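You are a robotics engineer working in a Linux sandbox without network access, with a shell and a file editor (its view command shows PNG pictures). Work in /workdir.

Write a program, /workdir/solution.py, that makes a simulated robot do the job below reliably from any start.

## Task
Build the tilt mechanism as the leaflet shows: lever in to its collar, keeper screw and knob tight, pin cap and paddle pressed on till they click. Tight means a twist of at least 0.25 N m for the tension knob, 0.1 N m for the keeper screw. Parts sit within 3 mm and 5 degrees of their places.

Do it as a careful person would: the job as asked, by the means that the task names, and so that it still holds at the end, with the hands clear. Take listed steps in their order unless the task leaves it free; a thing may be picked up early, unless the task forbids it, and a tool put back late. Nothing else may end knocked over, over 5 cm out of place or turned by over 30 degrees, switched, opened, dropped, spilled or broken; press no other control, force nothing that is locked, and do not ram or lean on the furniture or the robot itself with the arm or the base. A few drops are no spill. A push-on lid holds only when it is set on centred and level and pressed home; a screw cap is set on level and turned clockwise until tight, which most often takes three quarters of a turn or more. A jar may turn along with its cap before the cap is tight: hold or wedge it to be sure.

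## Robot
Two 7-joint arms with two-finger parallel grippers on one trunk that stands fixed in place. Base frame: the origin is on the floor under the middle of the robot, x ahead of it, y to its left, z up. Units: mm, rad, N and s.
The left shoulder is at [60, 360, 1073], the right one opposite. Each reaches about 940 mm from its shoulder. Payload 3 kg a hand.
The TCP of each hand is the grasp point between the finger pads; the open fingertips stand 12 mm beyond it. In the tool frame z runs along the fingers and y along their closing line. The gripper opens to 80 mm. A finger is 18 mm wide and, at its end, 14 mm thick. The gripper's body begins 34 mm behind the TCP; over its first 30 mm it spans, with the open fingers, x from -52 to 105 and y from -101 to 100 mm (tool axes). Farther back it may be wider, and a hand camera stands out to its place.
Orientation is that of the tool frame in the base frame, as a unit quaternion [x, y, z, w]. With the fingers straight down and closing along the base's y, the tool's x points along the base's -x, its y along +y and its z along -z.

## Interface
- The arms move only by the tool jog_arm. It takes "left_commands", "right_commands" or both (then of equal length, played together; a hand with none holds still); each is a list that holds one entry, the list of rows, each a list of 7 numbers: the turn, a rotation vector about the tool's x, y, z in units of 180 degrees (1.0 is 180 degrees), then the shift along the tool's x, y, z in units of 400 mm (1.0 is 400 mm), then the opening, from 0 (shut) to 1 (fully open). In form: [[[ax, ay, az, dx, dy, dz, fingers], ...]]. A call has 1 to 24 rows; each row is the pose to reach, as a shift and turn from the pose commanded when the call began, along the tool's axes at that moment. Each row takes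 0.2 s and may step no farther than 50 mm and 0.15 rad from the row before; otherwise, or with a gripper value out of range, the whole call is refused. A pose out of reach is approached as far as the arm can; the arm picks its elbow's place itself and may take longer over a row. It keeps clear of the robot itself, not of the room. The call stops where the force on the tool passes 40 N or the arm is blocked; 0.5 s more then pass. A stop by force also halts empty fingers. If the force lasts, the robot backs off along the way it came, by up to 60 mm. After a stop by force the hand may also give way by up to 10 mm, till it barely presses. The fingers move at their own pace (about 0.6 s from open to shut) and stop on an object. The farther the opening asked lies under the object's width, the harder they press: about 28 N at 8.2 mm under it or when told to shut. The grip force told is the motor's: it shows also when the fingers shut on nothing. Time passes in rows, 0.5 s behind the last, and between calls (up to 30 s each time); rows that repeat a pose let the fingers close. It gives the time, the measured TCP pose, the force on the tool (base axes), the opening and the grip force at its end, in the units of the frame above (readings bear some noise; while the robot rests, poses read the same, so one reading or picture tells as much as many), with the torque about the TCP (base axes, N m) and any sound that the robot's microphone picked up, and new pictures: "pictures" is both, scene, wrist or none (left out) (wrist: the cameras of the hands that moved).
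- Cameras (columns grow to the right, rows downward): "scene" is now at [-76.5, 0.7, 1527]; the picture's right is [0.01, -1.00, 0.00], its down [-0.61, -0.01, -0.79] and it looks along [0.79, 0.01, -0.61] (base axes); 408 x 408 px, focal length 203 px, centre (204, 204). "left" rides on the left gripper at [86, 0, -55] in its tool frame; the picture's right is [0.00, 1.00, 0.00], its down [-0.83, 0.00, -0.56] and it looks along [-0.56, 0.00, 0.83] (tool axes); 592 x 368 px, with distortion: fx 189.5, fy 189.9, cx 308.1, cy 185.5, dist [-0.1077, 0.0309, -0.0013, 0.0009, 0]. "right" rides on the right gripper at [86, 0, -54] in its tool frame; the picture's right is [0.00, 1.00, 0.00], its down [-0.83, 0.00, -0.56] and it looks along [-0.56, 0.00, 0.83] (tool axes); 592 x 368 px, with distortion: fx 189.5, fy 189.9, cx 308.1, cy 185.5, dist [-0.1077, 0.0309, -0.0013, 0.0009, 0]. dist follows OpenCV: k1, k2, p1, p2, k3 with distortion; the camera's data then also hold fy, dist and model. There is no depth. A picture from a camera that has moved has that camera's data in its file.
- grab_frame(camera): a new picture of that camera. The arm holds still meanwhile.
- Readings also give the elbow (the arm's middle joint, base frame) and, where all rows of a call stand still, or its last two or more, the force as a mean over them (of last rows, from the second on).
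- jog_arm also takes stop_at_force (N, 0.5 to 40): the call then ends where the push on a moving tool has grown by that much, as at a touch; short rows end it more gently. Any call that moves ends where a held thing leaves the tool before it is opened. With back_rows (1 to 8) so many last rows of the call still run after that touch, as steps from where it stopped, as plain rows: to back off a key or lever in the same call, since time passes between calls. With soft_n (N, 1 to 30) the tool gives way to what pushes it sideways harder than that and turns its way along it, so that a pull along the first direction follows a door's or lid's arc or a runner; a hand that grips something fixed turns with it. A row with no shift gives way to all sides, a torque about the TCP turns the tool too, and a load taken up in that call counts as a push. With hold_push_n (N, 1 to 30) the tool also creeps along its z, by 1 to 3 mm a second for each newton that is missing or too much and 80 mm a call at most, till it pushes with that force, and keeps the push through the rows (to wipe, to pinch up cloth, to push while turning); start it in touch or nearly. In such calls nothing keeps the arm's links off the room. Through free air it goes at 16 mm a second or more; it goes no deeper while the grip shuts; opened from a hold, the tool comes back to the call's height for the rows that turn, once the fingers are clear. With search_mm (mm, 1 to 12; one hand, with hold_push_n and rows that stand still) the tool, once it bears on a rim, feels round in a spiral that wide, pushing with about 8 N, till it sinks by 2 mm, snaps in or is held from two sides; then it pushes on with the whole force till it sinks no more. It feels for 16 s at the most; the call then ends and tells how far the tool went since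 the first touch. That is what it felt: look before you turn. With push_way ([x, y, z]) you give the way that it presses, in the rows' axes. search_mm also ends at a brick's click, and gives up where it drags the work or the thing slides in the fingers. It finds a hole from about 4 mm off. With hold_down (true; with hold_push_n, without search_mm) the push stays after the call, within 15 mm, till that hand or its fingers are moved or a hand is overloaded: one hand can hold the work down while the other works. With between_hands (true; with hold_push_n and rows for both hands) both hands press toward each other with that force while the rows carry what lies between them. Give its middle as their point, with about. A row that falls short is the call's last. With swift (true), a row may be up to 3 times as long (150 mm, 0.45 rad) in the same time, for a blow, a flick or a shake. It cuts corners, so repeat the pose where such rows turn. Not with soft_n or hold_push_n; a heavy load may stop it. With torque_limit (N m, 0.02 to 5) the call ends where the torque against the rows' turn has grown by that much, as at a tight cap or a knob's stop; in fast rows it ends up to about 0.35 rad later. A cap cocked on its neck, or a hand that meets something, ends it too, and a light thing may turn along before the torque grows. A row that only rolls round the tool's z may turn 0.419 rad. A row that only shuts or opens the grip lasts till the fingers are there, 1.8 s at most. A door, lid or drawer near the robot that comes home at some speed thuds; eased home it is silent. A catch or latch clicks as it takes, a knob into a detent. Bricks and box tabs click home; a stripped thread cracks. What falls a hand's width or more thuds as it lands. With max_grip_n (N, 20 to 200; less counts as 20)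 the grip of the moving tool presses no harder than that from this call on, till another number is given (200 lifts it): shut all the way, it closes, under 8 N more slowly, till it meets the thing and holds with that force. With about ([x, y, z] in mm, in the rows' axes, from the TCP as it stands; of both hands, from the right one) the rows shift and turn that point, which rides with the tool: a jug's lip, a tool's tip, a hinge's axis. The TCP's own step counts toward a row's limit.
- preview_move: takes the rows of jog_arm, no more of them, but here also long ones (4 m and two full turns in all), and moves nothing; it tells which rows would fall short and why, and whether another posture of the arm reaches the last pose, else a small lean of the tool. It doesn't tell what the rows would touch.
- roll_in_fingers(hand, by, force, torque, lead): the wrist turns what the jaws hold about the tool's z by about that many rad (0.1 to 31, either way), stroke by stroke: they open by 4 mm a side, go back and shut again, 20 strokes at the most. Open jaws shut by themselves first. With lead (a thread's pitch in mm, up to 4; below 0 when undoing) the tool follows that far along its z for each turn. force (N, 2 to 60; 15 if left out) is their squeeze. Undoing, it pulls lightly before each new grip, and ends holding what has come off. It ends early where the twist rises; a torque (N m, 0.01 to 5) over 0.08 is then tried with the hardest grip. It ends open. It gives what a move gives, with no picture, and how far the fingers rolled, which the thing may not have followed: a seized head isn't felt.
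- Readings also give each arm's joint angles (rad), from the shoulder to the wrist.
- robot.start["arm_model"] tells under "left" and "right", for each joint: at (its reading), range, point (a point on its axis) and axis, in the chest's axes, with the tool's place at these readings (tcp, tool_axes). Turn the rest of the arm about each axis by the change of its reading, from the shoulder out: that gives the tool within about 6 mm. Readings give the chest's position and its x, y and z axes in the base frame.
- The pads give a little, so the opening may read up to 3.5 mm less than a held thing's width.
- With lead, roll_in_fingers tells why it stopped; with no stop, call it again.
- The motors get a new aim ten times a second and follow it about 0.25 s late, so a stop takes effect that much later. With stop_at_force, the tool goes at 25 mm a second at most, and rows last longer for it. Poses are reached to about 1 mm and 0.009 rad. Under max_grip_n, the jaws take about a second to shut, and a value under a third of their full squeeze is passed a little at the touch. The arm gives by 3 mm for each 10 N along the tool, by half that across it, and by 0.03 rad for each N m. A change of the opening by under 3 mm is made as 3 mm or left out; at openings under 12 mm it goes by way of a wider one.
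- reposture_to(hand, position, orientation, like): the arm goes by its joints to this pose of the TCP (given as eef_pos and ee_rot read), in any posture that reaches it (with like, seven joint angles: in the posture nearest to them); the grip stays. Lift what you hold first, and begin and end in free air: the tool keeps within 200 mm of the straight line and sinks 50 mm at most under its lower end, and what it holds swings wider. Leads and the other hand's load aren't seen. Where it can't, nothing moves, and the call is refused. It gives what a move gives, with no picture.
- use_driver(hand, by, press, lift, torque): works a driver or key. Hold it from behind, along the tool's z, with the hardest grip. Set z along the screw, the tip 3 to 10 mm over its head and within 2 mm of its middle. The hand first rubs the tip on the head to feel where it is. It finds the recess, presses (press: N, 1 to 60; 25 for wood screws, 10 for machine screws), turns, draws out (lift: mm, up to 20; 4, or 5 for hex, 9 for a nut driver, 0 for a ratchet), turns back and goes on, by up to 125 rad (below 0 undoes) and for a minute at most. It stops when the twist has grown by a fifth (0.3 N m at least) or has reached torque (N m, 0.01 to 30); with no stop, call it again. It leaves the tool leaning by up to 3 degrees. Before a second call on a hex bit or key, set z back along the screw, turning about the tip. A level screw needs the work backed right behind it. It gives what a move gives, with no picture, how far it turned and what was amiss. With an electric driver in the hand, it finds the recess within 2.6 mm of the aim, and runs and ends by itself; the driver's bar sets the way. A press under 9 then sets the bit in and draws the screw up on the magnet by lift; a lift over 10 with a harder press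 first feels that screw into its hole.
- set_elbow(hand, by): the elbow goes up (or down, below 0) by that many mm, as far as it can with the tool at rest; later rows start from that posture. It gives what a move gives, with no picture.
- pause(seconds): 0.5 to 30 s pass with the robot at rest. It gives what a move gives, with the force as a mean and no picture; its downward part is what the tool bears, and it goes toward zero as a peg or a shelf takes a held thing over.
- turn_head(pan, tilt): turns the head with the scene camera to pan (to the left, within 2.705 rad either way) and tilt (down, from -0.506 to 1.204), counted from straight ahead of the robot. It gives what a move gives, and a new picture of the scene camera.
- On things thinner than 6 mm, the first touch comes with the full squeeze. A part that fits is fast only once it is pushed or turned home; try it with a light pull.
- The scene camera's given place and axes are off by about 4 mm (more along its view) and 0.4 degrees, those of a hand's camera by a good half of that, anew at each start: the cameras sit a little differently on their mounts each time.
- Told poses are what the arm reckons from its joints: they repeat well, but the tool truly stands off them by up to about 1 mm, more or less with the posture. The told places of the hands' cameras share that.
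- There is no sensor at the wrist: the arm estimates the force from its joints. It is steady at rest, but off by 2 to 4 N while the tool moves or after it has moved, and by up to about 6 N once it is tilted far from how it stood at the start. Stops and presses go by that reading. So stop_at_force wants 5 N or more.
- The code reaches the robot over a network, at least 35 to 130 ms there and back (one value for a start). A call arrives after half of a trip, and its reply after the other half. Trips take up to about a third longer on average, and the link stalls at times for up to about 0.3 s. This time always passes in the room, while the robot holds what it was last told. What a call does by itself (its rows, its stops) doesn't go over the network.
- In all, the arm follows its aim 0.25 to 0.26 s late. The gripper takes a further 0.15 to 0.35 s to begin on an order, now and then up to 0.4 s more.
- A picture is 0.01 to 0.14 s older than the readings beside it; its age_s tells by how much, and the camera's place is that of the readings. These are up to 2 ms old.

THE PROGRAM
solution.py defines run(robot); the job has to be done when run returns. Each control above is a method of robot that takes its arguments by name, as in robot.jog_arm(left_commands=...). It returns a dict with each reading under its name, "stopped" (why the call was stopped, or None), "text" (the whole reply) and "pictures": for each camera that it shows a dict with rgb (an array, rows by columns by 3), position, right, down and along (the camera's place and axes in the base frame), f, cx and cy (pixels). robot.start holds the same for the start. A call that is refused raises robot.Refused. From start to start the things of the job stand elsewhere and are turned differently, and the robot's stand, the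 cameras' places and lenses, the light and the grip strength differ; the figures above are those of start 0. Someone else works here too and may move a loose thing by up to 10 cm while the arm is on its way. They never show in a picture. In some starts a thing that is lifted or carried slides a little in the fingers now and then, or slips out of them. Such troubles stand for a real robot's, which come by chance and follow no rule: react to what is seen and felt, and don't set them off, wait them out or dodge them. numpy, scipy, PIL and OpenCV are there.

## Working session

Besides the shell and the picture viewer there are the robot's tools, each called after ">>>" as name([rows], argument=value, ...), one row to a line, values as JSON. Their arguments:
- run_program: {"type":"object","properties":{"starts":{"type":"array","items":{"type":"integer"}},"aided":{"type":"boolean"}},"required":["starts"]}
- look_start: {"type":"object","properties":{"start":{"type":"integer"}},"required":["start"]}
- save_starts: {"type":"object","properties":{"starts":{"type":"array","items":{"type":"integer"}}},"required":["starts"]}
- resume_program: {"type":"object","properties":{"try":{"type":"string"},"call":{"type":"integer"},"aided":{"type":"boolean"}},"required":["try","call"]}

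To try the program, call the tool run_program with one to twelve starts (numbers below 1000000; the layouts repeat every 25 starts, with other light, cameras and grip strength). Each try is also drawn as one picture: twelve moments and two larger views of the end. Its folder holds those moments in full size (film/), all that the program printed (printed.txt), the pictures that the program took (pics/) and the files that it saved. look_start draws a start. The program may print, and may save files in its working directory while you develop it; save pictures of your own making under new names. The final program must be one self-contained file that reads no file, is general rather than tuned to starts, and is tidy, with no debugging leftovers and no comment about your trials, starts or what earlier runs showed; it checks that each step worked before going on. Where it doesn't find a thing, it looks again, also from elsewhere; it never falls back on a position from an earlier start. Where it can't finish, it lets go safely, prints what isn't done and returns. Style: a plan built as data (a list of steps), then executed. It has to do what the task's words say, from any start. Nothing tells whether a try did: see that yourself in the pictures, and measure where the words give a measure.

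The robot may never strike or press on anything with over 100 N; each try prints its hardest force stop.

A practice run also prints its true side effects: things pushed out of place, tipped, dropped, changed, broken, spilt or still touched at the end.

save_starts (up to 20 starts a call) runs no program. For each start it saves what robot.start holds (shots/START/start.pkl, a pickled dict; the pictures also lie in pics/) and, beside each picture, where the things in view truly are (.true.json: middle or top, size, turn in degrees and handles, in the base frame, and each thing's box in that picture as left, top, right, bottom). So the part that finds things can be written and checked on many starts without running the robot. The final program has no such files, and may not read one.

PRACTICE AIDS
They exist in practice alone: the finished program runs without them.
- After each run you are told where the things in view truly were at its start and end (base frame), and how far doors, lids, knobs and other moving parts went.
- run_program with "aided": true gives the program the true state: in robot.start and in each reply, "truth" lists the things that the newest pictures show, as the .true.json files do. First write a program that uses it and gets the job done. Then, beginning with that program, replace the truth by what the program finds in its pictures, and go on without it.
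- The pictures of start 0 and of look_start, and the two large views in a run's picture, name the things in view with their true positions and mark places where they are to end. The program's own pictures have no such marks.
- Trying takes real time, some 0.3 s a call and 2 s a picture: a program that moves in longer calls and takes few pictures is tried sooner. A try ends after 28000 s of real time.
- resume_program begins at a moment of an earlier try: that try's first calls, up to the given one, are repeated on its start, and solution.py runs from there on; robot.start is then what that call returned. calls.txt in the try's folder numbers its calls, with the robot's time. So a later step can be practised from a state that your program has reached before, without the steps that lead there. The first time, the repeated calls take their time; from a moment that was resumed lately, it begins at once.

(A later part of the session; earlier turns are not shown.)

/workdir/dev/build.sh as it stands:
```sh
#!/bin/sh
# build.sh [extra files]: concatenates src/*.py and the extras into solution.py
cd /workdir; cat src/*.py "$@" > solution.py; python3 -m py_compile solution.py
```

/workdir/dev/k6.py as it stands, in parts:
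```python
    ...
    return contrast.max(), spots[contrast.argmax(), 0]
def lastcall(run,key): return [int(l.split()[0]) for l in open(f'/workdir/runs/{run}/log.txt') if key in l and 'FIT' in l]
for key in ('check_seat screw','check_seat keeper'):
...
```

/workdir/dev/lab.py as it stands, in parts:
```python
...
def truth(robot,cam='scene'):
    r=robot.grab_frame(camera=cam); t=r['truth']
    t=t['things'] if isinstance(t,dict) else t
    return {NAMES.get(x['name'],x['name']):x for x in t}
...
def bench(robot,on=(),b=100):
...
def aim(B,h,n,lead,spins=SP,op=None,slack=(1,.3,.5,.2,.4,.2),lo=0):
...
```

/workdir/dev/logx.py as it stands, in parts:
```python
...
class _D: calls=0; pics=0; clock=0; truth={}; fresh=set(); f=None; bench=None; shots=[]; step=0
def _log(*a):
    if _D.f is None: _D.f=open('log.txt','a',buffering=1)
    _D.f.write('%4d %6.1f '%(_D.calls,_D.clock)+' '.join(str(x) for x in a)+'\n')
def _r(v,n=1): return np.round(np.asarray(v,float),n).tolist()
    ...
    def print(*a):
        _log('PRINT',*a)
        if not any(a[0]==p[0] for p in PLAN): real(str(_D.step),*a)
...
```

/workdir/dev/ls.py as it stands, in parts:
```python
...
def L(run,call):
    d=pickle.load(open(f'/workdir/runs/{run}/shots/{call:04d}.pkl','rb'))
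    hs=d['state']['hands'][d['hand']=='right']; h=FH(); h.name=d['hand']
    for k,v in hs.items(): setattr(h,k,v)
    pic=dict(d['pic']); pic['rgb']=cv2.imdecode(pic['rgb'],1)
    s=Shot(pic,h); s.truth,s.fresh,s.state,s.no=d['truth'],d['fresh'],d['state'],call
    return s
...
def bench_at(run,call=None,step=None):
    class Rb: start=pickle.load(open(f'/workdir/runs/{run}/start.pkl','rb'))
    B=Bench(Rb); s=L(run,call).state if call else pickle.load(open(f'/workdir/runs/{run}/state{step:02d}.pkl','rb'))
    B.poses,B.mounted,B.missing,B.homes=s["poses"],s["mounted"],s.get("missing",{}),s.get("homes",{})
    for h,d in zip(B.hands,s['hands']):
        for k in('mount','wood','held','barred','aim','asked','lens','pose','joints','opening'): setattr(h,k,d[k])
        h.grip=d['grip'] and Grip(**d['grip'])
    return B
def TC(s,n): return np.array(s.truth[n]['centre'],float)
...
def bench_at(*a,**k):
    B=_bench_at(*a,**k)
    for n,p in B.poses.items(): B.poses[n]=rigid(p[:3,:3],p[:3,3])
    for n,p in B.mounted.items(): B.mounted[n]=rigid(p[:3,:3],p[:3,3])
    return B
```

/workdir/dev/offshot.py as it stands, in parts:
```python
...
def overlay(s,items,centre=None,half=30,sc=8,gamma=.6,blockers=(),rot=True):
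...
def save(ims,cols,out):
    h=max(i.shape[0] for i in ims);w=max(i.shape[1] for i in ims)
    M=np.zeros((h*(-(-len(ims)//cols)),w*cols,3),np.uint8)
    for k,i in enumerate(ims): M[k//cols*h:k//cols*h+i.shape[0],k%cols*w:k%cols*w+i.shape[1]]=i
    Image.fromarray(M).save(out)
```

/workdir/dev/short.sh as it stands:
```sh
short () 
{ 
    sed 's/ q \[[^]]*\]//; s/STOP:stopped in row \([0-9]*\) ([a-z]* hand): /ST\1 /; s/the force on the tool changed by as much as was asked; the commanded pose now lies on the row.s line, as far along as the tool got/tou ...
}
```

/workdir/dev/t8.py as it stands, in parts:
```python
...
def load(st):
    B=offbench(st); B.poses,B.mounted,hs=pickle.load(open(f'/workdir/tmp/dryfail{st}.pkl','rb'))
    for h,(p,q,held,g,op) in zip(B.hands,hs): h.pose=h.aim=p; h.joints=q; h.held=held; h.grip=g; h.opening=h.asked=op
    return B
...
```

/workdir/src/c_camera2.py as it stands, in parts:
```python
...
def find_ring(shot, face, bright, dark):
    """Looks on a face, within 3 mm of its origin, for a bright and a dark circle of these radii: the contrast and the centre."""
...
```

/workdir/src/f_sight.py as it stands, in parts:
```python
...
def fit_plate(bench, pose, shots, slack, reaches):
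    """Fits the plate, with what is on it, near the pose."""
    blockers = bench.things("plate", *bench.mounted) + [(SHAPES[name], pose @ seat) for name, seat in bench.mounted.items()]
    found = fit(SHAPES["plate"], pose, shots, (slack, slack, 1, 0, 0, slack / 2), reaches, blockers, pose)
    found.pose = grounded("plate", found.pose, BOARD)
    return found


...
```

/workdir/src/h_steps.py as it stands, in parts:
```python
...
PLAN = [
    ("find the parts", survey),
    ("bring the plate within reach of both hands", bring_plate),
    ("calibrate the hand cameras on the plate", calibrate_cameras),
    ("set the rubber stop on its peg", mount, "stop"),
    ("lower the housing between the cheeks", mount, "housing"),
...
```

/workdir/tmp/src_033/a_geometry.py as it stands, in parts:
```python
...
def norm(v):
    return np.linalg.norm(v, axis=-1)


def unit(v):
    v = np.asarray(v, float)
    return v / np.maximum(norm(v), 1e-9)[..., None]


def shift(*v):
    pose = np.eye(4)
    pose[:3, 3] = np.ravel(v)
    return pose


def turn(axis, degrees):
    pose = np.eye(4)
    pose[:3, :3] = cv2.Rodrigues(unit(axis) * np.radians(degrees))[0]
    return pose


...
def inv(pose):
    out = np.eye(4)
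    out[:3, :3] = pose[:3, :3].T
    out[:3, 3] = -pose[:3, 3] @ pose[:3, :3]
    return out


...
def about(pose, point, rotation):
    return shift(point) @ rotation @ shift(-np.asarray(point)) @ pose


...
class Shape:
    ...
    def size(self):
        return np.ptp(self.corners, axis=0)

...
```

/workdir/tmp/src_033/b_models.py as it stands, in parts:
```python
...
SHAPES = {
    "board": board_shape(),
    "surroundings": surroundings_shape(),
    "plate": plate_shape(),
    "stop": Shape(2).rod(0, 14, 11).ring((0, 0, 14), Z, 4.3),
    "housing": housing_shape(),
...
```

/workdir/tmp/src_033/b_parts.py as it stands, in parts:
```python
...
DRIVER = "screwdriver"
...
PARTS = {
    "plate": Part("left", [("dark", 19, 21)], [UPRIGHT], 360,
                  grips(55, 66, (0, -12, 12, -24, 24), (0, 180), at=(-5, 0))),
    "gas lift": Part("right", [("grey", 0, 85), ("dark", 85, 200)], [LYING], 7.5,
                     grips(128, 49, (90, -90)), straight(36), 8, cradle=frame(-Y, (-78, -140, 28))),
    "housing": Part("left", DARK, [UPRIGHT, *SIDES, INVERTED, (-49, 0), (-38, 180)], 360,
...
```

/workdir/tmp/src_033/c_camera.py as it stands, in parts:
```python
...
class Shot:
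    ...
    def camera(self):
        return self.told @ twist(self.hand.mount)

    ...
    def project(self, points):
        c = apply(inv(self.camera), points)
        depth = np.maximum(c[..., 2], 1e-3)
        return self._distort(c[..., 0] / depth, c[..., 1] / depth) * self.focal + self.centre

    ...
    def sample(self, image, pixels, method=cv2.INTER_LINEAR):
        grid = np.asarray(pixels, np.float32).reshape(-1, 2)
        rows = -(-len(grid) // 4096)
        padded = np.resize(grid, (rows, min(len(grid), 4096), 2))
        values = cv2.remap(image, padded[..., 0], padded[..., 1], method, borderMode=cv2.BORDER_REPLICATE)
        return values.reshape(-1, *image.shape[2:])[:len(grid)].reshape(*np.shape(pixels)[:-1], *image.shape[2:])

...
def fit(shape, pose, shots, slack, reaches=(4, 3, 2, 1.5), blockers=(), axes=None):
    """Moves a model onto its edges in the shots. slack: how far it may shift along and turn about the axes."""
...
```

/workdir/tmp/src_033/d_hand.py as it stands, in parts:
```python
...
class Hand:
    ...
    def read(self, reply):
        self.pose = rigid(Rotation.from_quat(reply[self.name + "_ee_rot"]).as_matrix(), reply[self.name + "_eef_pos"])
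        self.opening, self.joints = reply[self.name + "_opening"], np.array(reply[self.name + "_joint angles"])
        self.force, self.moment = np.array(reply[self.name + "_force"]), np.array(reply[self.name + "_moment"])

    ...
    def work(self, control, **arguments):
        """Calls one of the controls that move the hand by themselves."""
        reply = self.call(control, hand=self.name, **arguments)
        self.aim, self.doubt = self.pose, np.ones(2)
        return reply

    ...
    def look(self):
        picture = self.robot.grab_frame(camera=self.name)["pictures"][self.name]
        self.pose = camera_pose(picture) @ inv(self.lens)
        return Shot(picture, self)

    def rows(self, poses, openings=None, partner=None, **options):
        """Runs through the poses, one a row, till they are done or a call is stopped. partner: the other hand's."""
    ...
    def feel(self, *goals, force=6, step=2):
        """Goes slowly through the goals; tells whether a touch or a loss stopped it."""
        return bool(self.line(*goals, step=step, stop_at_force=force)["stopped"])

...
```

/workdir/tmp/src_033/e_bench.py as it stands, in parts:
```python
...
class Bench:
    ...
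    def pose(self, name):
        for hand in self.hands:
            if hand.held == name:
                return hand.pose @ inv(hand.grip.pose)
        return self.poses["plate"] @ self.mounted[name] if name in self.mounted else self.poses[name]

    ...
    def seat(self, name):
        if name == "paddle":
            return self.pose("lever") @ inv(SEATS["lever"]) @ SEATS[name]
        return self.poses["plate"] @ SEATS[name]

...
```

View /workdir/tmp/a.png

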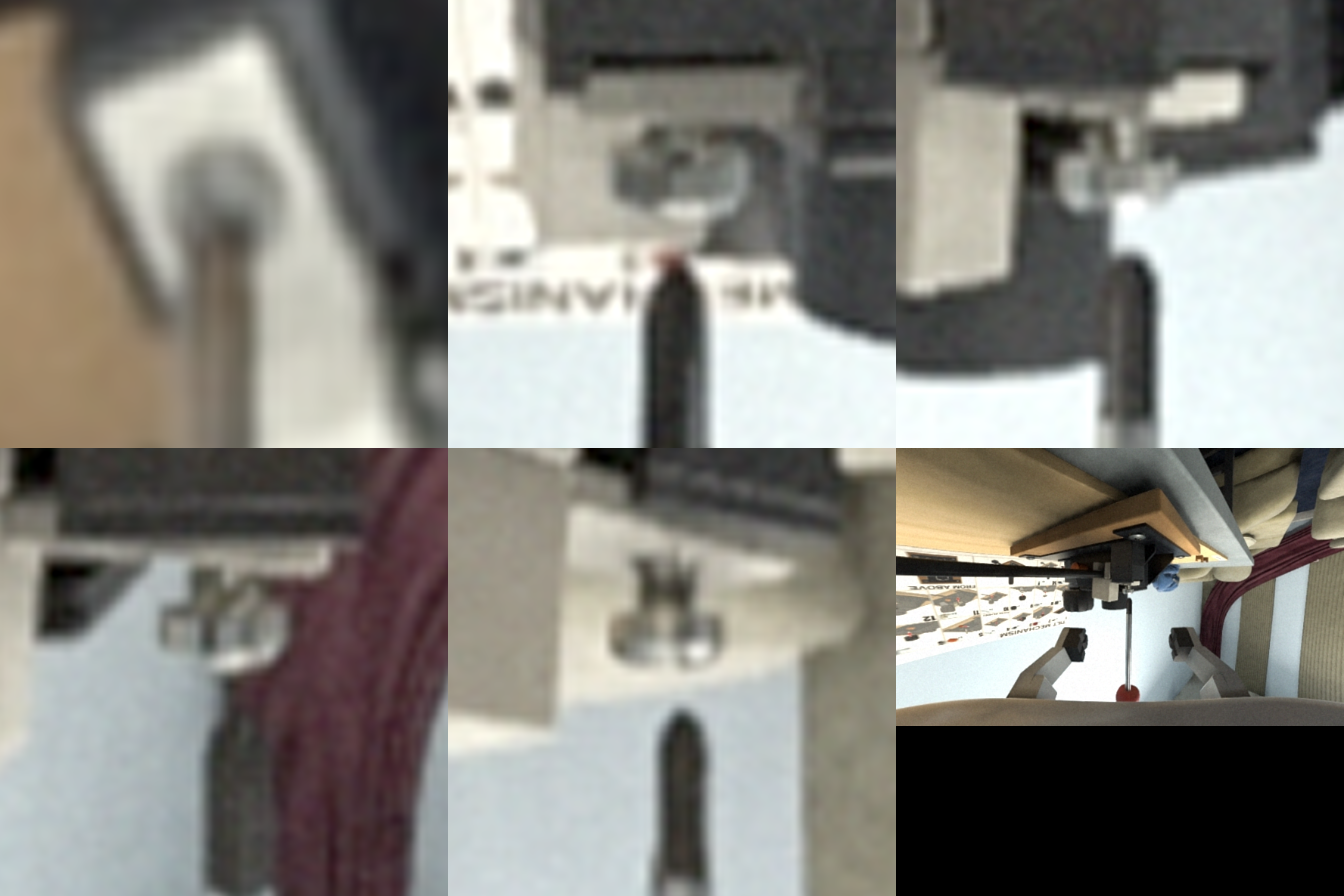

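```bash
cd /workdir && cat src/c_camera.py | sed -n '1,140p'; sed -n '/^def find_ring/,/^def find_tip/p' src/c_camera2.py
```

```text
# ---------------------------------------------------------------- pictures and edge fitting

def camera_pose(picture):
    return rigid(np.column_stack([picture["right"], picture["down"], picture["along"]]), picture["position"])


class Shot:
    """One picture of a hand's camera, with where it was taken from."""

    def __init__(self, picture, hand):
        self.rgb = np.asarray(picture["rgb"], np.float32)
        self.smooth = cv2.GaussianBlur(self.rgb, (0, 0), 0.6)
        self.focal = np.array([picture["f"], picture["fy"]])
        self.centre = np.array([picture["cx"], picture["cy"]])
        self.dist = np.array(picture["dist"], float)
        self.told, self.hand, self.tool, self.opening = camera_pose(picture), hand, hand.pose, hand.opening
        self.blockers = [(hand.shape(), hand.pose)]

    @property
    def camera(self):
        return self.told @ twist(self.hand.mount)

    @cached_property
    def tone(self):
        return cv2.GaussianBlur(np.log(self.rgb.mean(2) + 15), (0, 0), 1)

    @cached_property
    def grain(self):
        """The cosine and sine of twice the direction of the short edges, fading where they are faint."""
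        x, y = (cv2.Sobel(np.log(self.smooth + 15), -1, *order, scale=1 / 8) for order in ((1, 0), (0, 1)))
        grain = np.dstack([(y * y - x * x).mean(2), -2 * (x * y).mean(2)]) / ((x * x + y * y).mean(2, keepdims=True) + 0.03 ** 2)
        half = np.arctan2(grain[..., 1], grain[..., 0]) / 2
        pixels, along = np.indices(half.shape[::-1]).T, np.dstack([np.cos(half), np.sin(half)])
        goes_on = np.min([(self.sample(grain, pixels + k * along) * unit(grain)).sum(2) for k in (-15, 15)], 0)
        return np.float32(grain * ramp(goes_on, 0.3, 0.1)[..., None])

    def _distort(self, x, y):
        k1, k2, p1, p2, k3 = self.dist
        r2 = np.minimum(x * x + y * y, 5)
        k = 1 + r2 * (k1 + r2 * (k2 + r2 * k3))
        return np.stack([x * k + 2 * p1 * x * y + p2 * (r2 + 2 * x * x), y * k + p1 * (r2 + 2 * y * y) + 2 * p2 * x * y], -1)

    def project(self, points):
        c = apply(inv(self.camera), points)
        depth = np.maximum(c[..., 2], 1e-3)
        return self._distort(c[..., 0] / depth, c[..., 1] / depth) * self.focal + self.centre

    def rays(self, pixels):
        goal = (np.asarray(pixels, float) - self.centre) / self.focal
        xy = goal.copy()
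        for _ in range(12):
            xy += goal - self._distort(xy[..., 0], xy[..., 1])
        return unit(np.concatenate([xy, np.ones_like(xy[..., :1])], -1) @ self.camera[:3, :3].T)

    def sees(self, points, blockers=(), margin=1.2):
        """Which points lie inside the picture and behind none of the blockers."""
        u, v = self.project(points).T
        seen = (u > 4) & (v > 4) & (u < self.rgb.shape[1] - 5) & (v < self.rgb.shape[0] - 5)
        eye = self.camera[:3, 3]
        for shape, pose in [*self.blockers, *blockers]:
            if seen.any():
                back = inv(pose)
                solids = shape if shape is not self.blockers[0][0] else shape.front
                seen[seen] = ~solids.hides(apply(back, points[seen]), apply(back, eye), margin)
        return seen

    def sample(self, image, pixels, method=cv2.INTER_LINEAR):
        grid = np.asarray(pixels, np.float32).reshape(-1, 2)
        rows = -(-len(grid) // 4096)
        padded = np.resize(grid, (rows, min(len(grid), 4096), 2))
        values = cv2.remap(image, padded[..., 0], padded[..., 1], method, borderMode=cv2.BORDER_REPLICATE)
        return values.reshape(-1, *image.shape[2:])[:len(grid)].reshape(*np.shape(pixels)[:-1], *image.shape[2:])

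    def outline(self, shape, pose, blockers=(), everything=False):
        """The model's visible edge points, their pixels and the edges' normals in the picture."""
        points, tangents = shape.edges(apply(inv(pose), self.camera[:3, 3]))
        points, tangents = apply(pose, points), tangents @ pose[:3, :3].T
        if not everything:
            seen = self.sees(points, blockers)
            points, tangents = points[seen], tangents[seen]
        pixels = self.project(points)
        along = unit(self.project(points + 0.1 * tangents) - pixels)
        return points, pixels, along[:, ::-1] * (-1, 1)

    def along_edges(self, shape, pose, moves):
        """How many of the model's edge points have an edge of their direction, for each move in the picture."""
        eye = apply(inv(pose), self.camera[:3, 3])
        points, tangents = shape.edges(eye)
        pixels = self.project(apply(pose, points))
        x, y = unit(self.project(apply(pose, points + 0.1 * tangents)) - pixels).T
        wanted = np.c_[x * x - y * y, 2 * x * y] * norm(np.cross(tangents, unit(eye)))[:, None]
        return (self.sample(self.grain, pixels + moves) * wanted).sum((-1, -2))

    def match(self, shape, pose, reach, blockers=(), everything=False):
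        """Looks across each model edge for the picture's edge.

        Returns the points, the pixels that each moves across its edge per mm, the edge's offset and its weight.
        """
        points, pixels, normals = self.outline(shape, pose, blockers, everything)
        if not len(points):
            return points, points, np.zeros(0), np.zeros(0)
        steps = np.arange(-reach - 1, reach + 1.01, 0.5)
        across = pixels[:, None] + normals[:, None] * steps[:, None]
        along = (normals[:, ::-1] * (1, -1))[:, None]
        profile = sum(self.sample(self.smooth, across + k * along, cv2.INTER_CUBIC) for k in (-1, 0, 1)) / 3
        slope, steps = norm(profile[:, 2:] - profile[:, :-2]), steps[1:-1]
        middle = slope[:, 1:-1]
        peaks = (middle > slope[:, :-2]) & (middle >= slope[:, 2:])
        merit = peaks * np.sqrt(middle) * np.exp(-0.85 * (steps[1:-1] / reach) ** 2)
        i, j = np.arange(len(points)), merit.argmax(1) + 1
        a, b, c = slope[i, j - 1], slope[i, j], slope[i, j + 1]
        offsets = steps[j] + np.clip(0.25 * (a - c) / np.minimum(a - 2 * b + c, -1e-6), -0.5, 0.5)
        gains = np.stack([((self.project(points + 0.1 * axis) - pixels) * normals).sum(1) * 10 for axis in np.eye(3)], 1)
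        return points, gains, offsets, np.clip((b - 5) / 20, 0, 1) * peaks.any(1)


def leverage(points, gains, axes):
    """Pixels per mm of shift and per degree of turn about the axes of a pose."""
    turning = np.cross(points - axes[:3, 3], gains) * np.pi / 180
    return np.hstack([gains @ axes[:3, :3], turning @ axes[:3, :3]])


def robust_step(jacobian, offsets, weights, slack, so_far, reach):
    """A least-squares step that disregards outliers and is drawn back by the slack."""
    prior, step = 1 / np.maximum(np.asarray(slack, float), 1e-4) ** 2, np.zeros(len(slack))
    for width in (0.6, 0.4, 0.3, 0.25, 0.25):
        w = weights / (1 + ((offsets - jacobian @ step) / (max(reach, 1.6) * width)) ** 2) ** 2
        step = np.linalg.solve(jacobian.T @ (jacobian * w[:, None]) + np.diag(prior), jacobian.T @ (w * offsets) - prior * so_far)
    return step


@dataclass
class Fit:
    pose: np.ndarray
    support: float  # the share of the visible edge that the pictures confirm
    count: int


def find_ring(shot, face, bright, dark):
    """Looks on a face, within 3 mm of its origin, for a bright and a dark circle of these radii: the contrast and the centre."""
    spots = np.moveaxis(np.mgrid[-3:3.1:0.25, -3:3.1:0.25, :1], 0, -1).reshape(-1, 1, 3)
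    circle = np.array([turn(Z, degrees)[:3, 0] for degrees in range(0, 360, 15)])
    tones = [shot.sample(shot.tone, shot.project(apply(face, spots + radius * circle))) for radius in (bright, dark)]
    contrast = np.sort(tones[0] - tones[1])[:, :len(circle) // 2].mean(1)
    return contrast.max(), spots[contrast.argmax(), 0]


def find_tip(shot, length):
```

```bash
cd /workdir && cat > dev/side.py <<'EOF'

def aside(shot, foot, outline, reach):
    """How far to the side of the foot an upright round thing stands; outline: its radius at some heights over the foot."""
    side, offsets = unit(np.cross(foot - shot.camera[:3, 3], Z)), np.arange(-reach, reach + 0.05, 0.1)
    edges = np.array([[foot + z * Z + sign * radius * side for z, radius in outline] for sign in (-1, 1)])
    at = lambda step: shot.sample(np.log(shot.smooth + 15), shot.project(edges + (offsets[:, None, None, None] + step) * side), cv2.INTER_CUBIC)
    merit = np.sqrt(norm(at(0.4) - at(-0.4)).mean(2)).sum(1)
    return offsets[merit.argmax()], side, merit

HEAD = [(z, 4.8) for z in (-3.5, -2.8, -2.1, -1.4)]
SHAFT = [(z, 2.3) for z in range(6, 30, 2)]
EOF
cat > /tmp/t3.py <<'EOF'
exec(open('/workdir/dev/ls.py').read()); exec(open('/workdir/dev/side.py').read())
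run='039_start28'
for c in (454,459,461,465):
    s=L(run,c); B=bench_at(run,c)
    head=(B.seat("screw") @ shift(0, 0, PARTS["screw"].way[-1][2] + SHAPES["screw"].size[2]))[:3,3]
    tip=B.pose(DRIVER)[:3,3]
    a,side,m=aside(s,head,HEAD,4); b,side2,m2=aside(s,tip,SHAFT,4)
    f=fit(SHAPES['screw'],shift(head)@shift(0,0,-15.6),[s],(2,2,1.5,0,0,0),(5,4,3,2,1.5))
    print(c,'side',np.round(side,2),'head %.1f tip %.1f'%(a,b),'tip-head %.2f'%((tip-head)@side+b-a),'fit',np.round((f.pose[:3,3]-head)@side,1),round(f.support,2),np.round(m[::5],2))
EOF
python3 /tmp/t3.py
```

```text
Traceback (most recent call last):
  File "/tmp/t3.py", line 4, in <module>
    s=L(run,c); B=bench_at(run,c)
                  ~~~~~~~~^^^^^^^
  File "<string>", line 26, in bench_at
  File "<string>", line 15, in bench_at
  File "<string>", line 15, in Rb
FileNotFoundError: [Errno 2] No such file or directory: '/workdir/runs/039_start28/start.pkl'
```

```bash
cd /workdir && cp runs/038_start28/start.pkl runs/039_start28/ && python3 /tmp/t3.py
```

```text
454 side [ 0. -1.  0.] head -0.9 tip -0.3 tip-head 0.51 fit -0.2 0.32 [1.  0.7 0.5 0.6 0.9 1.  1.4 1.2 1.2 1.  0.7 0.5 0.4 0.4 0.5 0.5 0.6]
459 side [ 0.7 -0.7  0. ] head 2.4 tip 0.6 tip-head -2.17 fit 0.6 0.33 [0.7 0.7 0.6 0.7 0.7 0.6 0.9 0.9 0.9 0.7 0.9 1.  1.2 1.3 1.1 1.  0.6]
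461 side [ 1.  -0.2  0. ] head 1.6 tip -0.5 tip-head -2.10 fit 1.5 0.25 [0.9 0.7 0.7 1.  1.  0.4 0.9 1.  0.8 0.9 1.1 1.3 1.1 1.  1.  1.  0.9]
465 side [ 0.9  0.5 -0. ] head 2.6 tip 1.6 tip-head -1.19 fit 2.1 0.41 [0.7 0.6 0.8 0.9 0.7 0.5 0.7 0.6 0.6 0.5 0.6 0.9 1.1 1.3 1.1 1.3 0.9]
```

```bash
cd /workdir && cat > /tmp/t4.py <<'EOF'
exec(open('/workdir/dev/ls.py').read())
import re
cases=[]
for run in sorted(glob.glob('/workdir/runs/03[1238]_*')):
    run=run.split('/')[-1]
    try: lines=open(f'/workdir/runs/{run}/log.txt').read().splitlines()
    except: continue
    looks=[]
    for l in lines:
        if 'LOOK drive_screw>take_aim' in l: looks.append(int(l.split()[0]))
        if 'l use_' in l:
            cases.append((run,looks[-2],looks[-1],'no recess' in l)); break
pickle.dump(cases,open('/workdir/tmp/drv_cases.pkl','wb'))
ims=[]
for run,a,b,nr in cases:
    s=L(run,a); head=TC(s,'screw')+(0,0,7)
    im=overlay(s,[],head+(0,0,8),14,7,0.8,rot=False)
    cv2.putText(im,run[1:3]+'_'+run[9:]+(' NR' if nr else ''),(3,14),0,0.5,(255,0,0),1); ims.append(im)
print(len(cases)); save(ims,7,'/workdir/tmp/a.png')
EOF
python3 /tmp/t4.py
```

```text
27
```

View /workdir/tmp/a.png

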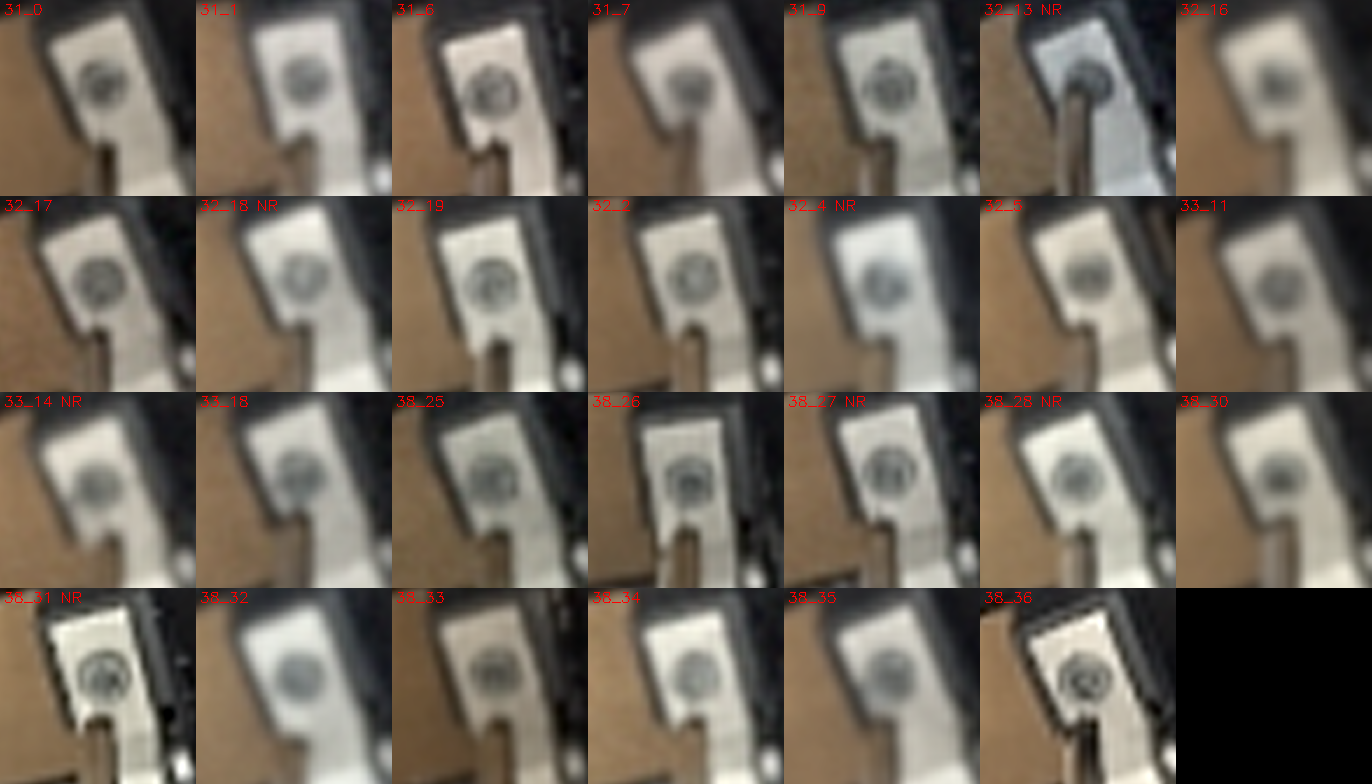

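```bash
cd /workdir && cat > /tmp/t5.py <<'EOF'
exec(open('/workdir/dev/ls.py').read())
cases=pickle.load(open('/workdir/tmp/drv_cases.pkl','rb'))
for run,a,b,nr in cases:
    s=L(run,a); B=bench_at(run,b); 
    s2=L(run,b)
    B.poses['plate']=fit_plate(B,B.poses['plate'],[s2],1.5,(4,3,2,1.5)).pose
    head=B.seat("screw") @ shift(0, 0, PARTS["screw"].way[-1][2] + SHAPES["screw"].size[2])
    out=[]
    for dz,br,dk in ((-2,6.5,3.5),(-2,6.2,4)):
        c,at=find_ring(s,shift(head[:3,3]+dz*Z),br,dk); out.append('%.2f %s'%(c,np.round(at[:2],2)))
    tx=s.tool[:2,0]; ty=s.tool[:2,1]
    print(run[1:3]+'_'+run[9:],'NR' if nr else '  ',*out,'in tool',np.round([at[:2]@tx,at[:2]@ty],1),'true-est',np.round(TC(s2,'screw')-head[:3,3],1)[:2],'ring-true',np.round(head[:2,3]+at[:2]-TC(s2,'screw')[:2],1))
EOF
python3 /tmp/t5.py
```

```text
31_0    0.20 [-0.2  0.2] 0.15 [-0.2  0.2] in tool [0.3 0.1] true-est [ 0.9 -0.8] ring-true [-1.2  1. ]
31_1    0.19 [-0.2  0. ] 0.15 [-0.5  0.2] in tool [0.6 0. ] true-est [ 0.7 -1.2] ring-true [-1.2  1.5]
31_6    0.17 [-0.2  1. ] 0.15 [0. 1.] in tool [0.4 0.9] true-est [0.3 1. ] ring-true [-0.3 -0. ]
31_7    0.14 [-1.2  1. ] 0.10 [-1.2  0.8] in tool [ 1.5 -0. ] true-est [ 0.4 -0.2] ring-true [-1.6  0.9]
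31_9    0.22 [0. 1.] 0.17 [0. 1.] in tool [0.4 0.9] true-est [ 0.  -0.2] ring-true [-0.   1.2]
32_13 NR 0.24 [-0.8  0.8] 0.19 [-1.   0.8] in tool [1.2 0.1] true-est [ 0.8 -0.7] ring-true [-1.8  1.4]
32_16    0.15 [-0.2  0.8] 0.11 [-0.5  0.8] in tool [0.8 0.3] true-est [0.6 0.2] ring-true [-1.1  0.6]
32_17    0.23 [-0.2  0.2] 0.18 [-0.2  0.2] in tool [0.3 0.1] true-est [0.7 0.4] ring-true [-0.9 -0.1]
32_18 NR 0.09 [0.2 0.5] 0.07 [-0.2  0.5] in tool [0.5 0.3] true-est [ 0.8 -0.9] ring-true [-1.1  1.4]
32_19    0.16 [-0.8 -0.2] 0.12 [-0.8  0. ] in tool [ 0.7 -0.3] true-est [1.  0.4] ring-true [-1.7 -0.4]
32_2    0.14 [-0.2  0.2] 0.11 [-0.2  0.2] in tool [0.3 0.1] true-est [ 0.9 -1. ] ring-true [-1.2  1.2]
32_4 NR 0.15 [0.5 0.2] 0.11 [0.5 0.5] in tool [-0.3  0.7] true-est [1.  0.1] ring-true [-0.5  0.4]
32_5    0.21 [-0.8  1. ] 0.16 [-1.   0.8] in tool [1.2 0.1] true-est [-0.4 -0.6] ring-true [-0.6  1.4]
33_11    0.16 [-0.2  0.2] 0.13 [-0.2  0.5] in tool [0.5 0.3] true-est [-0.4 -0.4] ring-true [0.2 0.9]
33_14 NR 0.17 [-0.8  1. ] 0.13 [-0.8  1. ] in tool [1.2 0.4] true-est [0.1 1.7] ring-true [-0.8 -0.7]
33_18    0.11 [-1.   0.8] 0.08 [-1.   0.8] in tool [1.2 0.1] true-est [ 0.7 -1. ] ring-true [-1.7  1.7]
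38_25    0.16 [0.  0.8] 0.12 [-0.2  0.8] in tool [0.6 0.5] true-est [-0.   0.1] ring-true [-0.2  0.6]
38_26    0.17 [ 0.  -0.2] 0.13 [ 0.  -0.2] in tool [-0.1 -0.2] true-est [ 0.5 -0.1] ring-true [-0.5 -0.1]
38_27 NR 0.18 [-0.8  0.8] 0.14 [-0.8  1. ] in tool [1.1 0.6] true-est [ 1.3 -0.3] ring-true [-2.   1.3]
38_28 NR 0.17 [-0.5  0. ] 0.13 [-0.8  0. ] in tool [ 0.6 -0.4] true-est [1.7 0. ] ring-true [-2.5 -0. ]
38_30    0.17 [-1.   0.8] 0.12 [-1.   0.8] in tool [1.2 0.1] true-est [ 0.3 -0.1] ring-true [-1.3  0.8]
38_31 NR 0.18 [-0.8  0.2] 0.15 [-0.8  0.2] in tool [ 0.8 -0.1] true-est [ 0.4 -0.6] ring-true [-1.1  0.9]
38_32    0.17 [-0.5  0.5] 0.13 [-0.5  0.5] in tool [0.7 0.2] true-est [ 0.2 -0.2] ring-true [-0.7  0.7]
38_33    0.21 [-0.5  0.2] 0.17 [-0.5  0.2] in tool [0.6 0. ] true-est [ 0.3 -0.4] ring-true [-0.8  0.6]
38_34    0.13 [-1.   0.5] 0.10 [-0.8  0.8] in tool [1.  0.4] true-est [-0.5  0.3] ring-true [-0.3  0.4]
38_35    0.12 [-1.   1.5] 0.09 [-1.   1.5] in tool [1.6 0.7] true-est [ 0.1 -0. ] ring-true [-1.1  1.5]
38_36    0.22 [-0.8  0.2] 0.17 [-1.   0.2] in tool [ 1.  -0.3] true-est [-0.4 -0.7] ring-true [-0.6  1. ]
```

```bash
cd /workdir && cat > dev/lab_drv.py <<'EOF'

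def _variant(options):
    k = int(open('/workdir/tmp/counter').read()); open('/workdir/tmp/counter', 'w').write(str(k + 1))
    _log('VARIANT', options[k % len(options)]); return options[k % len(options)]

def lab(bench):
    hand = bench.left
    mode, dx, dy, press = _variant([('use', 1.7, 0.3, 10), ('own', 1.7, 0.3, 7), ('own', 0, 0, 7), ('use', 0, 0, 5)])
    head = bench.seat("screw") @ shift(0, 0, PARTS["screw"].way[-1][2] + SHAPES["screw"].size[2])
    try:
        hand.feel(shift((head - bench.pose(DRIVER))[:3, 3] + (dx, dy, 4)) @ hand.aim, step=3)
        if mode == 'use':
            reply = hand.work("use_driver", by=4.2, press=press, lift=4, torque=0.3)
            print(mode, dx, dy, press, reply['turned'], reply['stopped'])
        else:
            start = hand.aim
            hand.feel(shift(0, 0, -12) @ hand.aim, force=5, step=0.6)
            z = [hand.pose[2, 3]]
            for k in range(8):
                tip = bench.pose(DRIVER)[:3, 3]; tip = (hand.aim @ inv(hand.grip.pose))[:3, 3]
                hand.rows([about(hand.aim, tip, turn(Z, -7.5 * i)) for i in range(1, 5 if k < 4 else 1 + 0)] or [hand.aim] * 2, hold_push_n=press)
                hand.aim = shift(0, 0, hand.pose[2, 3] - hand.aim[2, 3] - 0.3 * press) @ hand.aim if k == 0 else hand.aim
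                z.append(hand.pose[2, 3]); hand.look(); _log('screw', _D.truth['screw'])
                if k == 3: break
            print(mode, dx, dy, press, _r(z))
        hand.look(); print(_D.truth['screw']['yaw'], _D.truth['screw']['centre'])
    except Trouble as t:
        print(t)
    raise SystemExit
PLAN[14] = ('lab', lab)
EOF
echo 0 > tmp/counter; sh dev/build.sh dev/logx.py dev/lab_drv.py
```

```text
(no output)
```

>>> resume_program(try="038_start28", call=448, aided=true)

```text
start 28: the program ran to its end; ended at 1107 s after 3 calls; force stops 0; side effects: tilt driver is still touched; picture: runs/040_start28/film.png
truly, at the start (base frame, mm): mechanism plate middle [778.0, 61.0, 790.0], turned 86.0 degrees; rubber stop middle [829.0, 363.0, 756.0], turned 136.0 degrees; rocker housing middle [701.0, 205.0, 787.0], turned -91.0 degrees; pivot pin middle [634.0, 327.0, 763.0], turned 179.0 degrees; tension spring middle [823.0, 274.0, 769.0], turned -175.0 degrees; spring sleeve middle [854.0, 440.0, 767.0], turned 24.0 degrees; spring washer middle [763.0, 328.0, 758.0], turned -91.0 degrees; height lever middle [619.0, -184.0, 763.0], turned 179.0 degrees; lever keeper middle [721.0, -398.0, 769.0], turned -110.0 degrees; short gas lift middle [679.0, -235.0, 777.0], turned -1.0 degrees; pin cap middle [750.0, -346.0, 757.0], turned -91.0 degrees; tension knob middle [617.0, 430.0, 770.0], turned -41.0 degrees; keeper screw middle [552.0, -212.0, 744.0], turned -31.0 degrees; height paddle middle [760.0, -246.0, 757.0], turned 92.0 degrees; mechanism parts board middle [762.0, 3.0, 757.0], turned -91.0 degrees; cross screwdriver middle [832.0, -248.0, 764.0], turned -91.0 degrees
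truly, at the end (base frame, mm): mechanism plate middle [693.0, 60.0, 790.0], turned -101.0 degrees; rocker housing middle [707.0, 57.0, 808.0], turned -101.0 degrees; pivot pin middle [699.0, 60.0, 791.0], turned 169.0 degrees; tension spring middle [757.0, 47.0, 794.0], turned 163.0 degrees; spring sleeve middle [756.0, 47.0, 793.0], turned -107.0 degrees; spring washer middle [756.0, 47.0, 816.0], turned -111.0 degrees; height lever middle [635.0, 1.0, 799.0], turned 165.0 degrees; lever keeper middle [627.0, 26.0, 808.0], turned -101.0 degrees; short gas lift middle [678.0, -235.0, 777.0], turned -1.0 degrees; pin cap middle [690.0, 17.0, 791.0], turned 176.0 degrees; tension knob middle [757.0, 47.0, 840.0], turned -76.0 degrees; keeper screw middle [611.0, 30.0, 809.0], turned -129.0 degrees; height paddle middle [760.0, -246.0, 757.0], turned 85.0 degrees; cross screwdriver middle [612.0, 33.0, 917.0], turned 34.0 degrees; mechanism parts board middle [762.0, 3.0, 757.0], turned -91.0 degrees
14 use 1.7 0.3 10 4.171 None
14 -129.0 [611.0, 30.0, 809.0]
until
```

>>> resume_program(try="038_start28", call=448, aided=true)

```text
start 28: the program ran to its end; ended at 1039 s after 11 calls; force stops 0; side effects: tilt driver is still touched; picture: runs/041_start28/film.png
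truly, at the start (base frame, mm): mechanism plate middle [778.0, 61.0, 790.0], turned 86.0 degrees; rubber stop middle [829.0, 363.0, 756.0], turned 136.0 degrees; rocker housing middle [701.0, 205.0, 787.0], turned -91.0 degrees; pivot pin middle [634.0, 327.0, 763.0], turned 179.0 degrees; tension spring middle [823.0, 274.0, 769.0], turned -175.0 degrees; spring sleeve middle [854.0, 440.0, 767.0], turned 24.0 degrees; spring washer middle [763.0, 328.0, 758.0], turned -91.0 degrees; height lever middle [619.0, -184.0, 763.0], turned 179.0 degrees; lever keeper middle [721.0, -398.0, 769.0], turned -110.0 degrees; short gas lift middle [679.0, -235.0, 777.0], turned -1.0 degrees; pin cap middle [750.0, -346.0, 757.0], turned -91.0 degrees; tension knob middle [617.0, 430.0, 770.0], turned -41.0 degrees; keeper screw middle [552.0, -212.0, 744.0], turned -31.0 degrees; height paddle middle [760.0, -246.0, 757.0], turned 92.0 degrees; mechanism parts board middle [762.0, 3.0, 757.0], turned -91.0 degrees; cross screwdriver middle [832.0, -248.0, 764.0], turned -91.0 degrees
truly, at the end (base frame, mm): mechanism plate middle [692.0, 59.0, 790.0], turned -101.0 degrees; rocker housing middle [706.0, 56.0, 809.0], turned -101.0 degrees; pivot pin middle [698.0, 59.0, 792.0], turned 163.0 degrees; tension spring middle [756.0, 46.0, 795.0], turned 163.0 degrees; spring sleeve middle [756.0, 46.0, 794.0], turned -107.0 degrees; spring washer middle [755.0, 46.0, 818.0], turned -111.0 degrees; height lever middle [634.0, 1.0, 797.0], turned 160.0 degrees; lever keeper middle [626.0, 25.0, 806.0], turned -101.0 degrees; short gas lift middle [678.0, -235.0, 777.0], turned -1.0 degrees; pin cap middle [690.0, 16.0, 791.0], turned -149.0 degrees; tension knob middle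 [755.0, 45.0, 841.0], turned -76.0 degrees; keeper screw middle [610.0, 29.0, 808.0], turned -141.0 degrees; height paddle middle [760.0, -246.0, 757.0], turned 82.0 degrees; cross screwdriver middle [607.0, 32.0, 916.0], turned 110.0 degrees; mechanism parts board middle [762.0, 3.0, 757.0], turned -91.0 degrees
14 own 1.7 0.3 7 [996.7, 996.2, 996.2, 994.9, 994.9]
14 -141.0 [610.0, 29.0, 808.0]
until
```

```bash
cd /workdir; . dev/short.sh; for r in runs/04[01]_*; do grep -v -E "skip|lambda" $r/log.txt | short 230; done
```

```text
 448    0.0 PRINT lab
 448    0.0 ==== STEP 14 lab cpu 1
 448    0.0 VARIANT ('use', 1.7, 0.3, 10)
 449 1028.9 l {left: 3, saf: 6} p [614.2, 28.2, 1004.5] z [-0.0, -0.0, -1.0] F [-0.6, -0.3, -1.2] op 29.0   lab>feel
 450 1107.0 l use_ {hand: left, by: 4.2, press: 10, lift: 4, torque: 0.3} p [608.5, 30.4, 996.0] z [-0.02, 0.02, -1.0] F [2.4, -4.0, -2.5] op 28.7  ['turned: 4.171'] lab>work
 450 1107.0 PRINT use 1.7 0.3 10 4.171 None
 451 1107.0 l LOOK lab
 451 1107.0 PRINT -129.0 [611.0, 30.0, 809.0]
 451 1107.0 END cpu 2
 448    0.0 PRINT lab
 448    0.0 ==== STEP 14 lab cpu 1
 448    0.0 VARIANT ('own', 1.7, 0.3, 7)
 449 1028.9 l {left: 3, saf: 6} p [614.2, 28.2, 1004.5] z [-0.0, -0.0, -1.0] F [-0.6, -0.3, -1.2] op 29.0   lab>feel
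 450 1033.2 l {left: 20, saf: 5} p [613.3, 26.8, 996.7] z [-0.0, -0.0, -1.0] F [-0.5, -2.1, 1.5] op 29.0 ST19 touch  lab>feel
 451 1034.6 l {left: 4, hold_push_n: 7} p [611.9, 25.3, 996.2] z [-0.01, -0.01, -1.0] F [1.6, -3.6, 7.1] op 29.0   lab
 452 1034.6 l LOOK lab
 452 1034.6 screw {'name': 'keeper screw', 'centre': [610.0, 29.0, 808.0], 'size': [11.0, 11.0, 16.0], 'yaw': -45.0, 'tilt': 1, 'foot_top_z': [800.0, 817.0]}
 453 1036.0 l {left: 4, hold_push_n: 7} p [610.2, 26.9, 996.2] z [-0.0, -0.01, -1.0] F [-0.7, -1.7, 7.5] op 29.0   lab
 454 1036.0 l LOOK lab
 454 1036.0 screw {'name': 'keeper screw', 'centre': [610.0, 29.0, 808.0], 'size': [11.0, 11.0, 16.0], 'yaw': -76.0, 'tilt': 1, 'foot_top_z': [800.0, 817.0]}
 455 1037.4 l {left: 4, hold_push_n: 7} p [609.2, 27.6, 994.9] z [0.0, 0.0, -1.0] F [-0.4, -2.5, 6.2] op 29.0   lab
 456 1037.4 l LOOK lab
 456 1037.4 screw {'name': 'keeper screw', 'centre': [610.0, 29.0, 808.0], 'size': [11.0, 11.0, 16.0], 'yaw': -111.0, 'tilt': 1, 'foot_top_z': [800.0, 816.0]}
 457 1038.8 l {left: 4, hold_push_n: 7} p [608.1, 28.2, 994.9] z [0.0, 0.0, -1.0] F [-0.6, -2.4, 5.9] op 29.0   lab
 458 1038.8 l LOOK lab
 458 1038.8 screw {'name': 'keeper screw', 'centre': [610.0, 29.0, 808.0], 'size': [11.0, 11.0, 16.0], 'yaw': -141.0, 'tilt': 1, 'foot_top_z': [800.0, 816.0]}
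 458 1038.8 PRINT own 1.7 0.3 7 [996.7, 996.2, 996.2, 994.9, 994.9]
 459 1038.8 l LOOK lab
 459 1038.8 PRINT -141.0 [610.0, 29.0, 808.0]
 459 1038.8 END cpu 2
```

```bash
cd /workdir && sed -n '1,27p;76,123p' src/b_models.py
```

```text
def plate_shape():
    """x runs toward the stud, y to the side of the pin's head, z up from the foot."""
    s = Shape(4).box((-125, 125), (-88, 88), (0, 18)).box((-112.5, 112.5), (-58.4, 45.1), (18, 20.8), edges=False)
    half = [(83.7, 45.1), (83.7, 80.3), (112.5, 80.3), (112.5, -80.3), (83.7, -80.3), (83.7, -58.4)]
    s.loop([(x, y, 20.5) for x, y in half + [(-x, y) for x, y in half[::-1]]])
    for side in (1, -1):
        s.prism([(-98.2, 20.5), (39.7, 20.5), (39.7, 32), (21.7, 65), (-62.5, 65), (-98.2, 28)],
                *sorted((30.2 * side, 33 * side)), axes=(0, 2, 1))
        for y in (30.2 * side, 33 * side):
            s.ring((PIVOT[0], y, PIVOT[1]), Y, 4.6).ring((LEVER_HOLE[0], y, LEVER_HOLE[1]), Y, 4.3)
        s.ring((98.4, 67.2 * side, 23), Z, 6.6).ring((-98.4, 67.2 * side, 23), Z, 6.6)
    s.rod(20.5, 31.3, 3.1, at=(PEG, 0)).rod(20.5, 82, 3.8, at=(STUD, 0))
    for y in ((-57.6, -54.2), (-36.8, -33.3)):
        s.box((-87.3, -63.4), y, (55.7, 58))
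    return s.box((-87.3, -63.4), (-57.6, -33.3), (20.5, 55.7)).ring((*SCREW_HOLE, 55.7), Z, 2.7)


def housing_shape():
    s = Shape(3).box((-75, 8.4), (-28.8, 28.8), (0, 50.7)).box((8.4, 74.8), (-24.4, 24.4), (0, 3.6))
    s.rod(50.7, 77.2, 19.5, at=(SOCKET, 0)).ring((SOCKET, 0, 77.2), Z, 15.2).ring((51.2, 0, 5.5), Z, 10.3)
    for y in (-28.8, 28.8):
        s.ring((-9.4, y, 22.3), Y, 4.3).ring((-61.5, y, 31), Y, 4.3)
    return s




# Places on the plate and in the housing.
PEG, STUD, SOCKET = -20.3, 65.4, -35.5
PIVOT, LEVER_HOLE, SCREW_HOLE = (5.8, 43), (-46.2, 52), (-75.3, -45.5)

# Round parts have their z along their axis and their origin at the end that goes in first.
SHAPES = {
    "board": board_shape(),
    "surroundings": surroundings_shape(),
    "plate": plate_shape(),
    "stop": Shape(2).rod(0, 14, 11).ring((0, 0, 14), Z, 4.3),
    "housing": housing_shape(),
    "pin": Shape(2).turned((0, 2.3), (4, 3.9), (78, 3.9), (78, 7.9), (91.5, 7.9)),
    "cap": Shape(1.5).turned((0, 8.4), (15.2, 8.4), (16.7, 7)),
    "spring": Shape(2.5).rod(0, 39.2, 17).ring((0, 0, 39.2), Z, 13.1),
    "sleeve": Shape(3).rod(0, 37, 23).ring((0, 0, 37), Z, 18.5),
    "washer": Shape(2).rod(0, 4.8, 17.1).ring((0, 0, 4.8), Z, 5.3),
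    "knob": Shape(3).turned((0, 16), (4, 16), (4, 24.3), (9, 26.7), (37, 26.7), (42, 24.3)),
    "lever": Shape(3).turned((0, 2.4), (5, 3.8), (74, 3.8), (74, 8.7), (77.3, 8.7), (77.3, 3.8), (220, 3.8)),
    "keeper": keeper_shape(),
    "screw": Shape(1).turned((0, 2.35), (11.7, 2.35), (11.7, 4.8), (14.5, 4.8), (15.6, 3.7)),
    "paddle": paddle_shape(),
    "gas lift": Shape(4).turned((0, 12), (25, 13.9), (85, 13.9), (85, 24.4), (200, 24.4)),
    "screwdriver": Shape(3).turned((0, 1.2), (4, 2.3), (103.5, 2.3), (103.5, 10.3), (107.5, 12.7), (126.5, 12.5), (152, 16),
                                   (195.5, 16.8), (204, 10)).ring((0, 0, 126.5), Z, 12.6).ring((0, 0, 191.5), Z, 16.8),
}

SHAPES["screwdriver"].corners[:, 0] *= 0.8  # its handle is flatter than it is wide

SEATS = {
    "stop": shift(PEG, 0, 21),
    "housing": shift(14.8, 0, 21),
    "pin": frame(Y, (PIVOT[0], -45, PIVOT[1])),
    "cap": frame(-Y, (PIVOT[0], -33.3, PIVOT[1])),
    "spring": shift(STUD, 0, 25),
    "sleeve": shift(STUD, 0, 25),
    "washer": shift(STUD, 0, 65),
    "knob": shift(STUD, 0, 70),
    "lever": frame(-Y, (LEVER_HOLE[0], 41, LEVER_HOLE[1])),
    "keeper": shift(SCREW_HOLE[0] + 15.9, SCREW_HOLE[1], 37.7) @ turn(Z, 180),
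    "screw": shift(*SCREW_HOLE, 46.5),
    "paddle": frame(-Y, (LEVER_HOLE[0], -157.3, LEVER_HOLE[1])),
    "gas lift": shift(14.8 + SOCKET, 0, 72),
}

BOARD, TABLE = 749.0, 740.0
WORK = shift(-70, 55, 0) @ turn(Z, -10)  # the place on the board where both hands reach all round the plate
```

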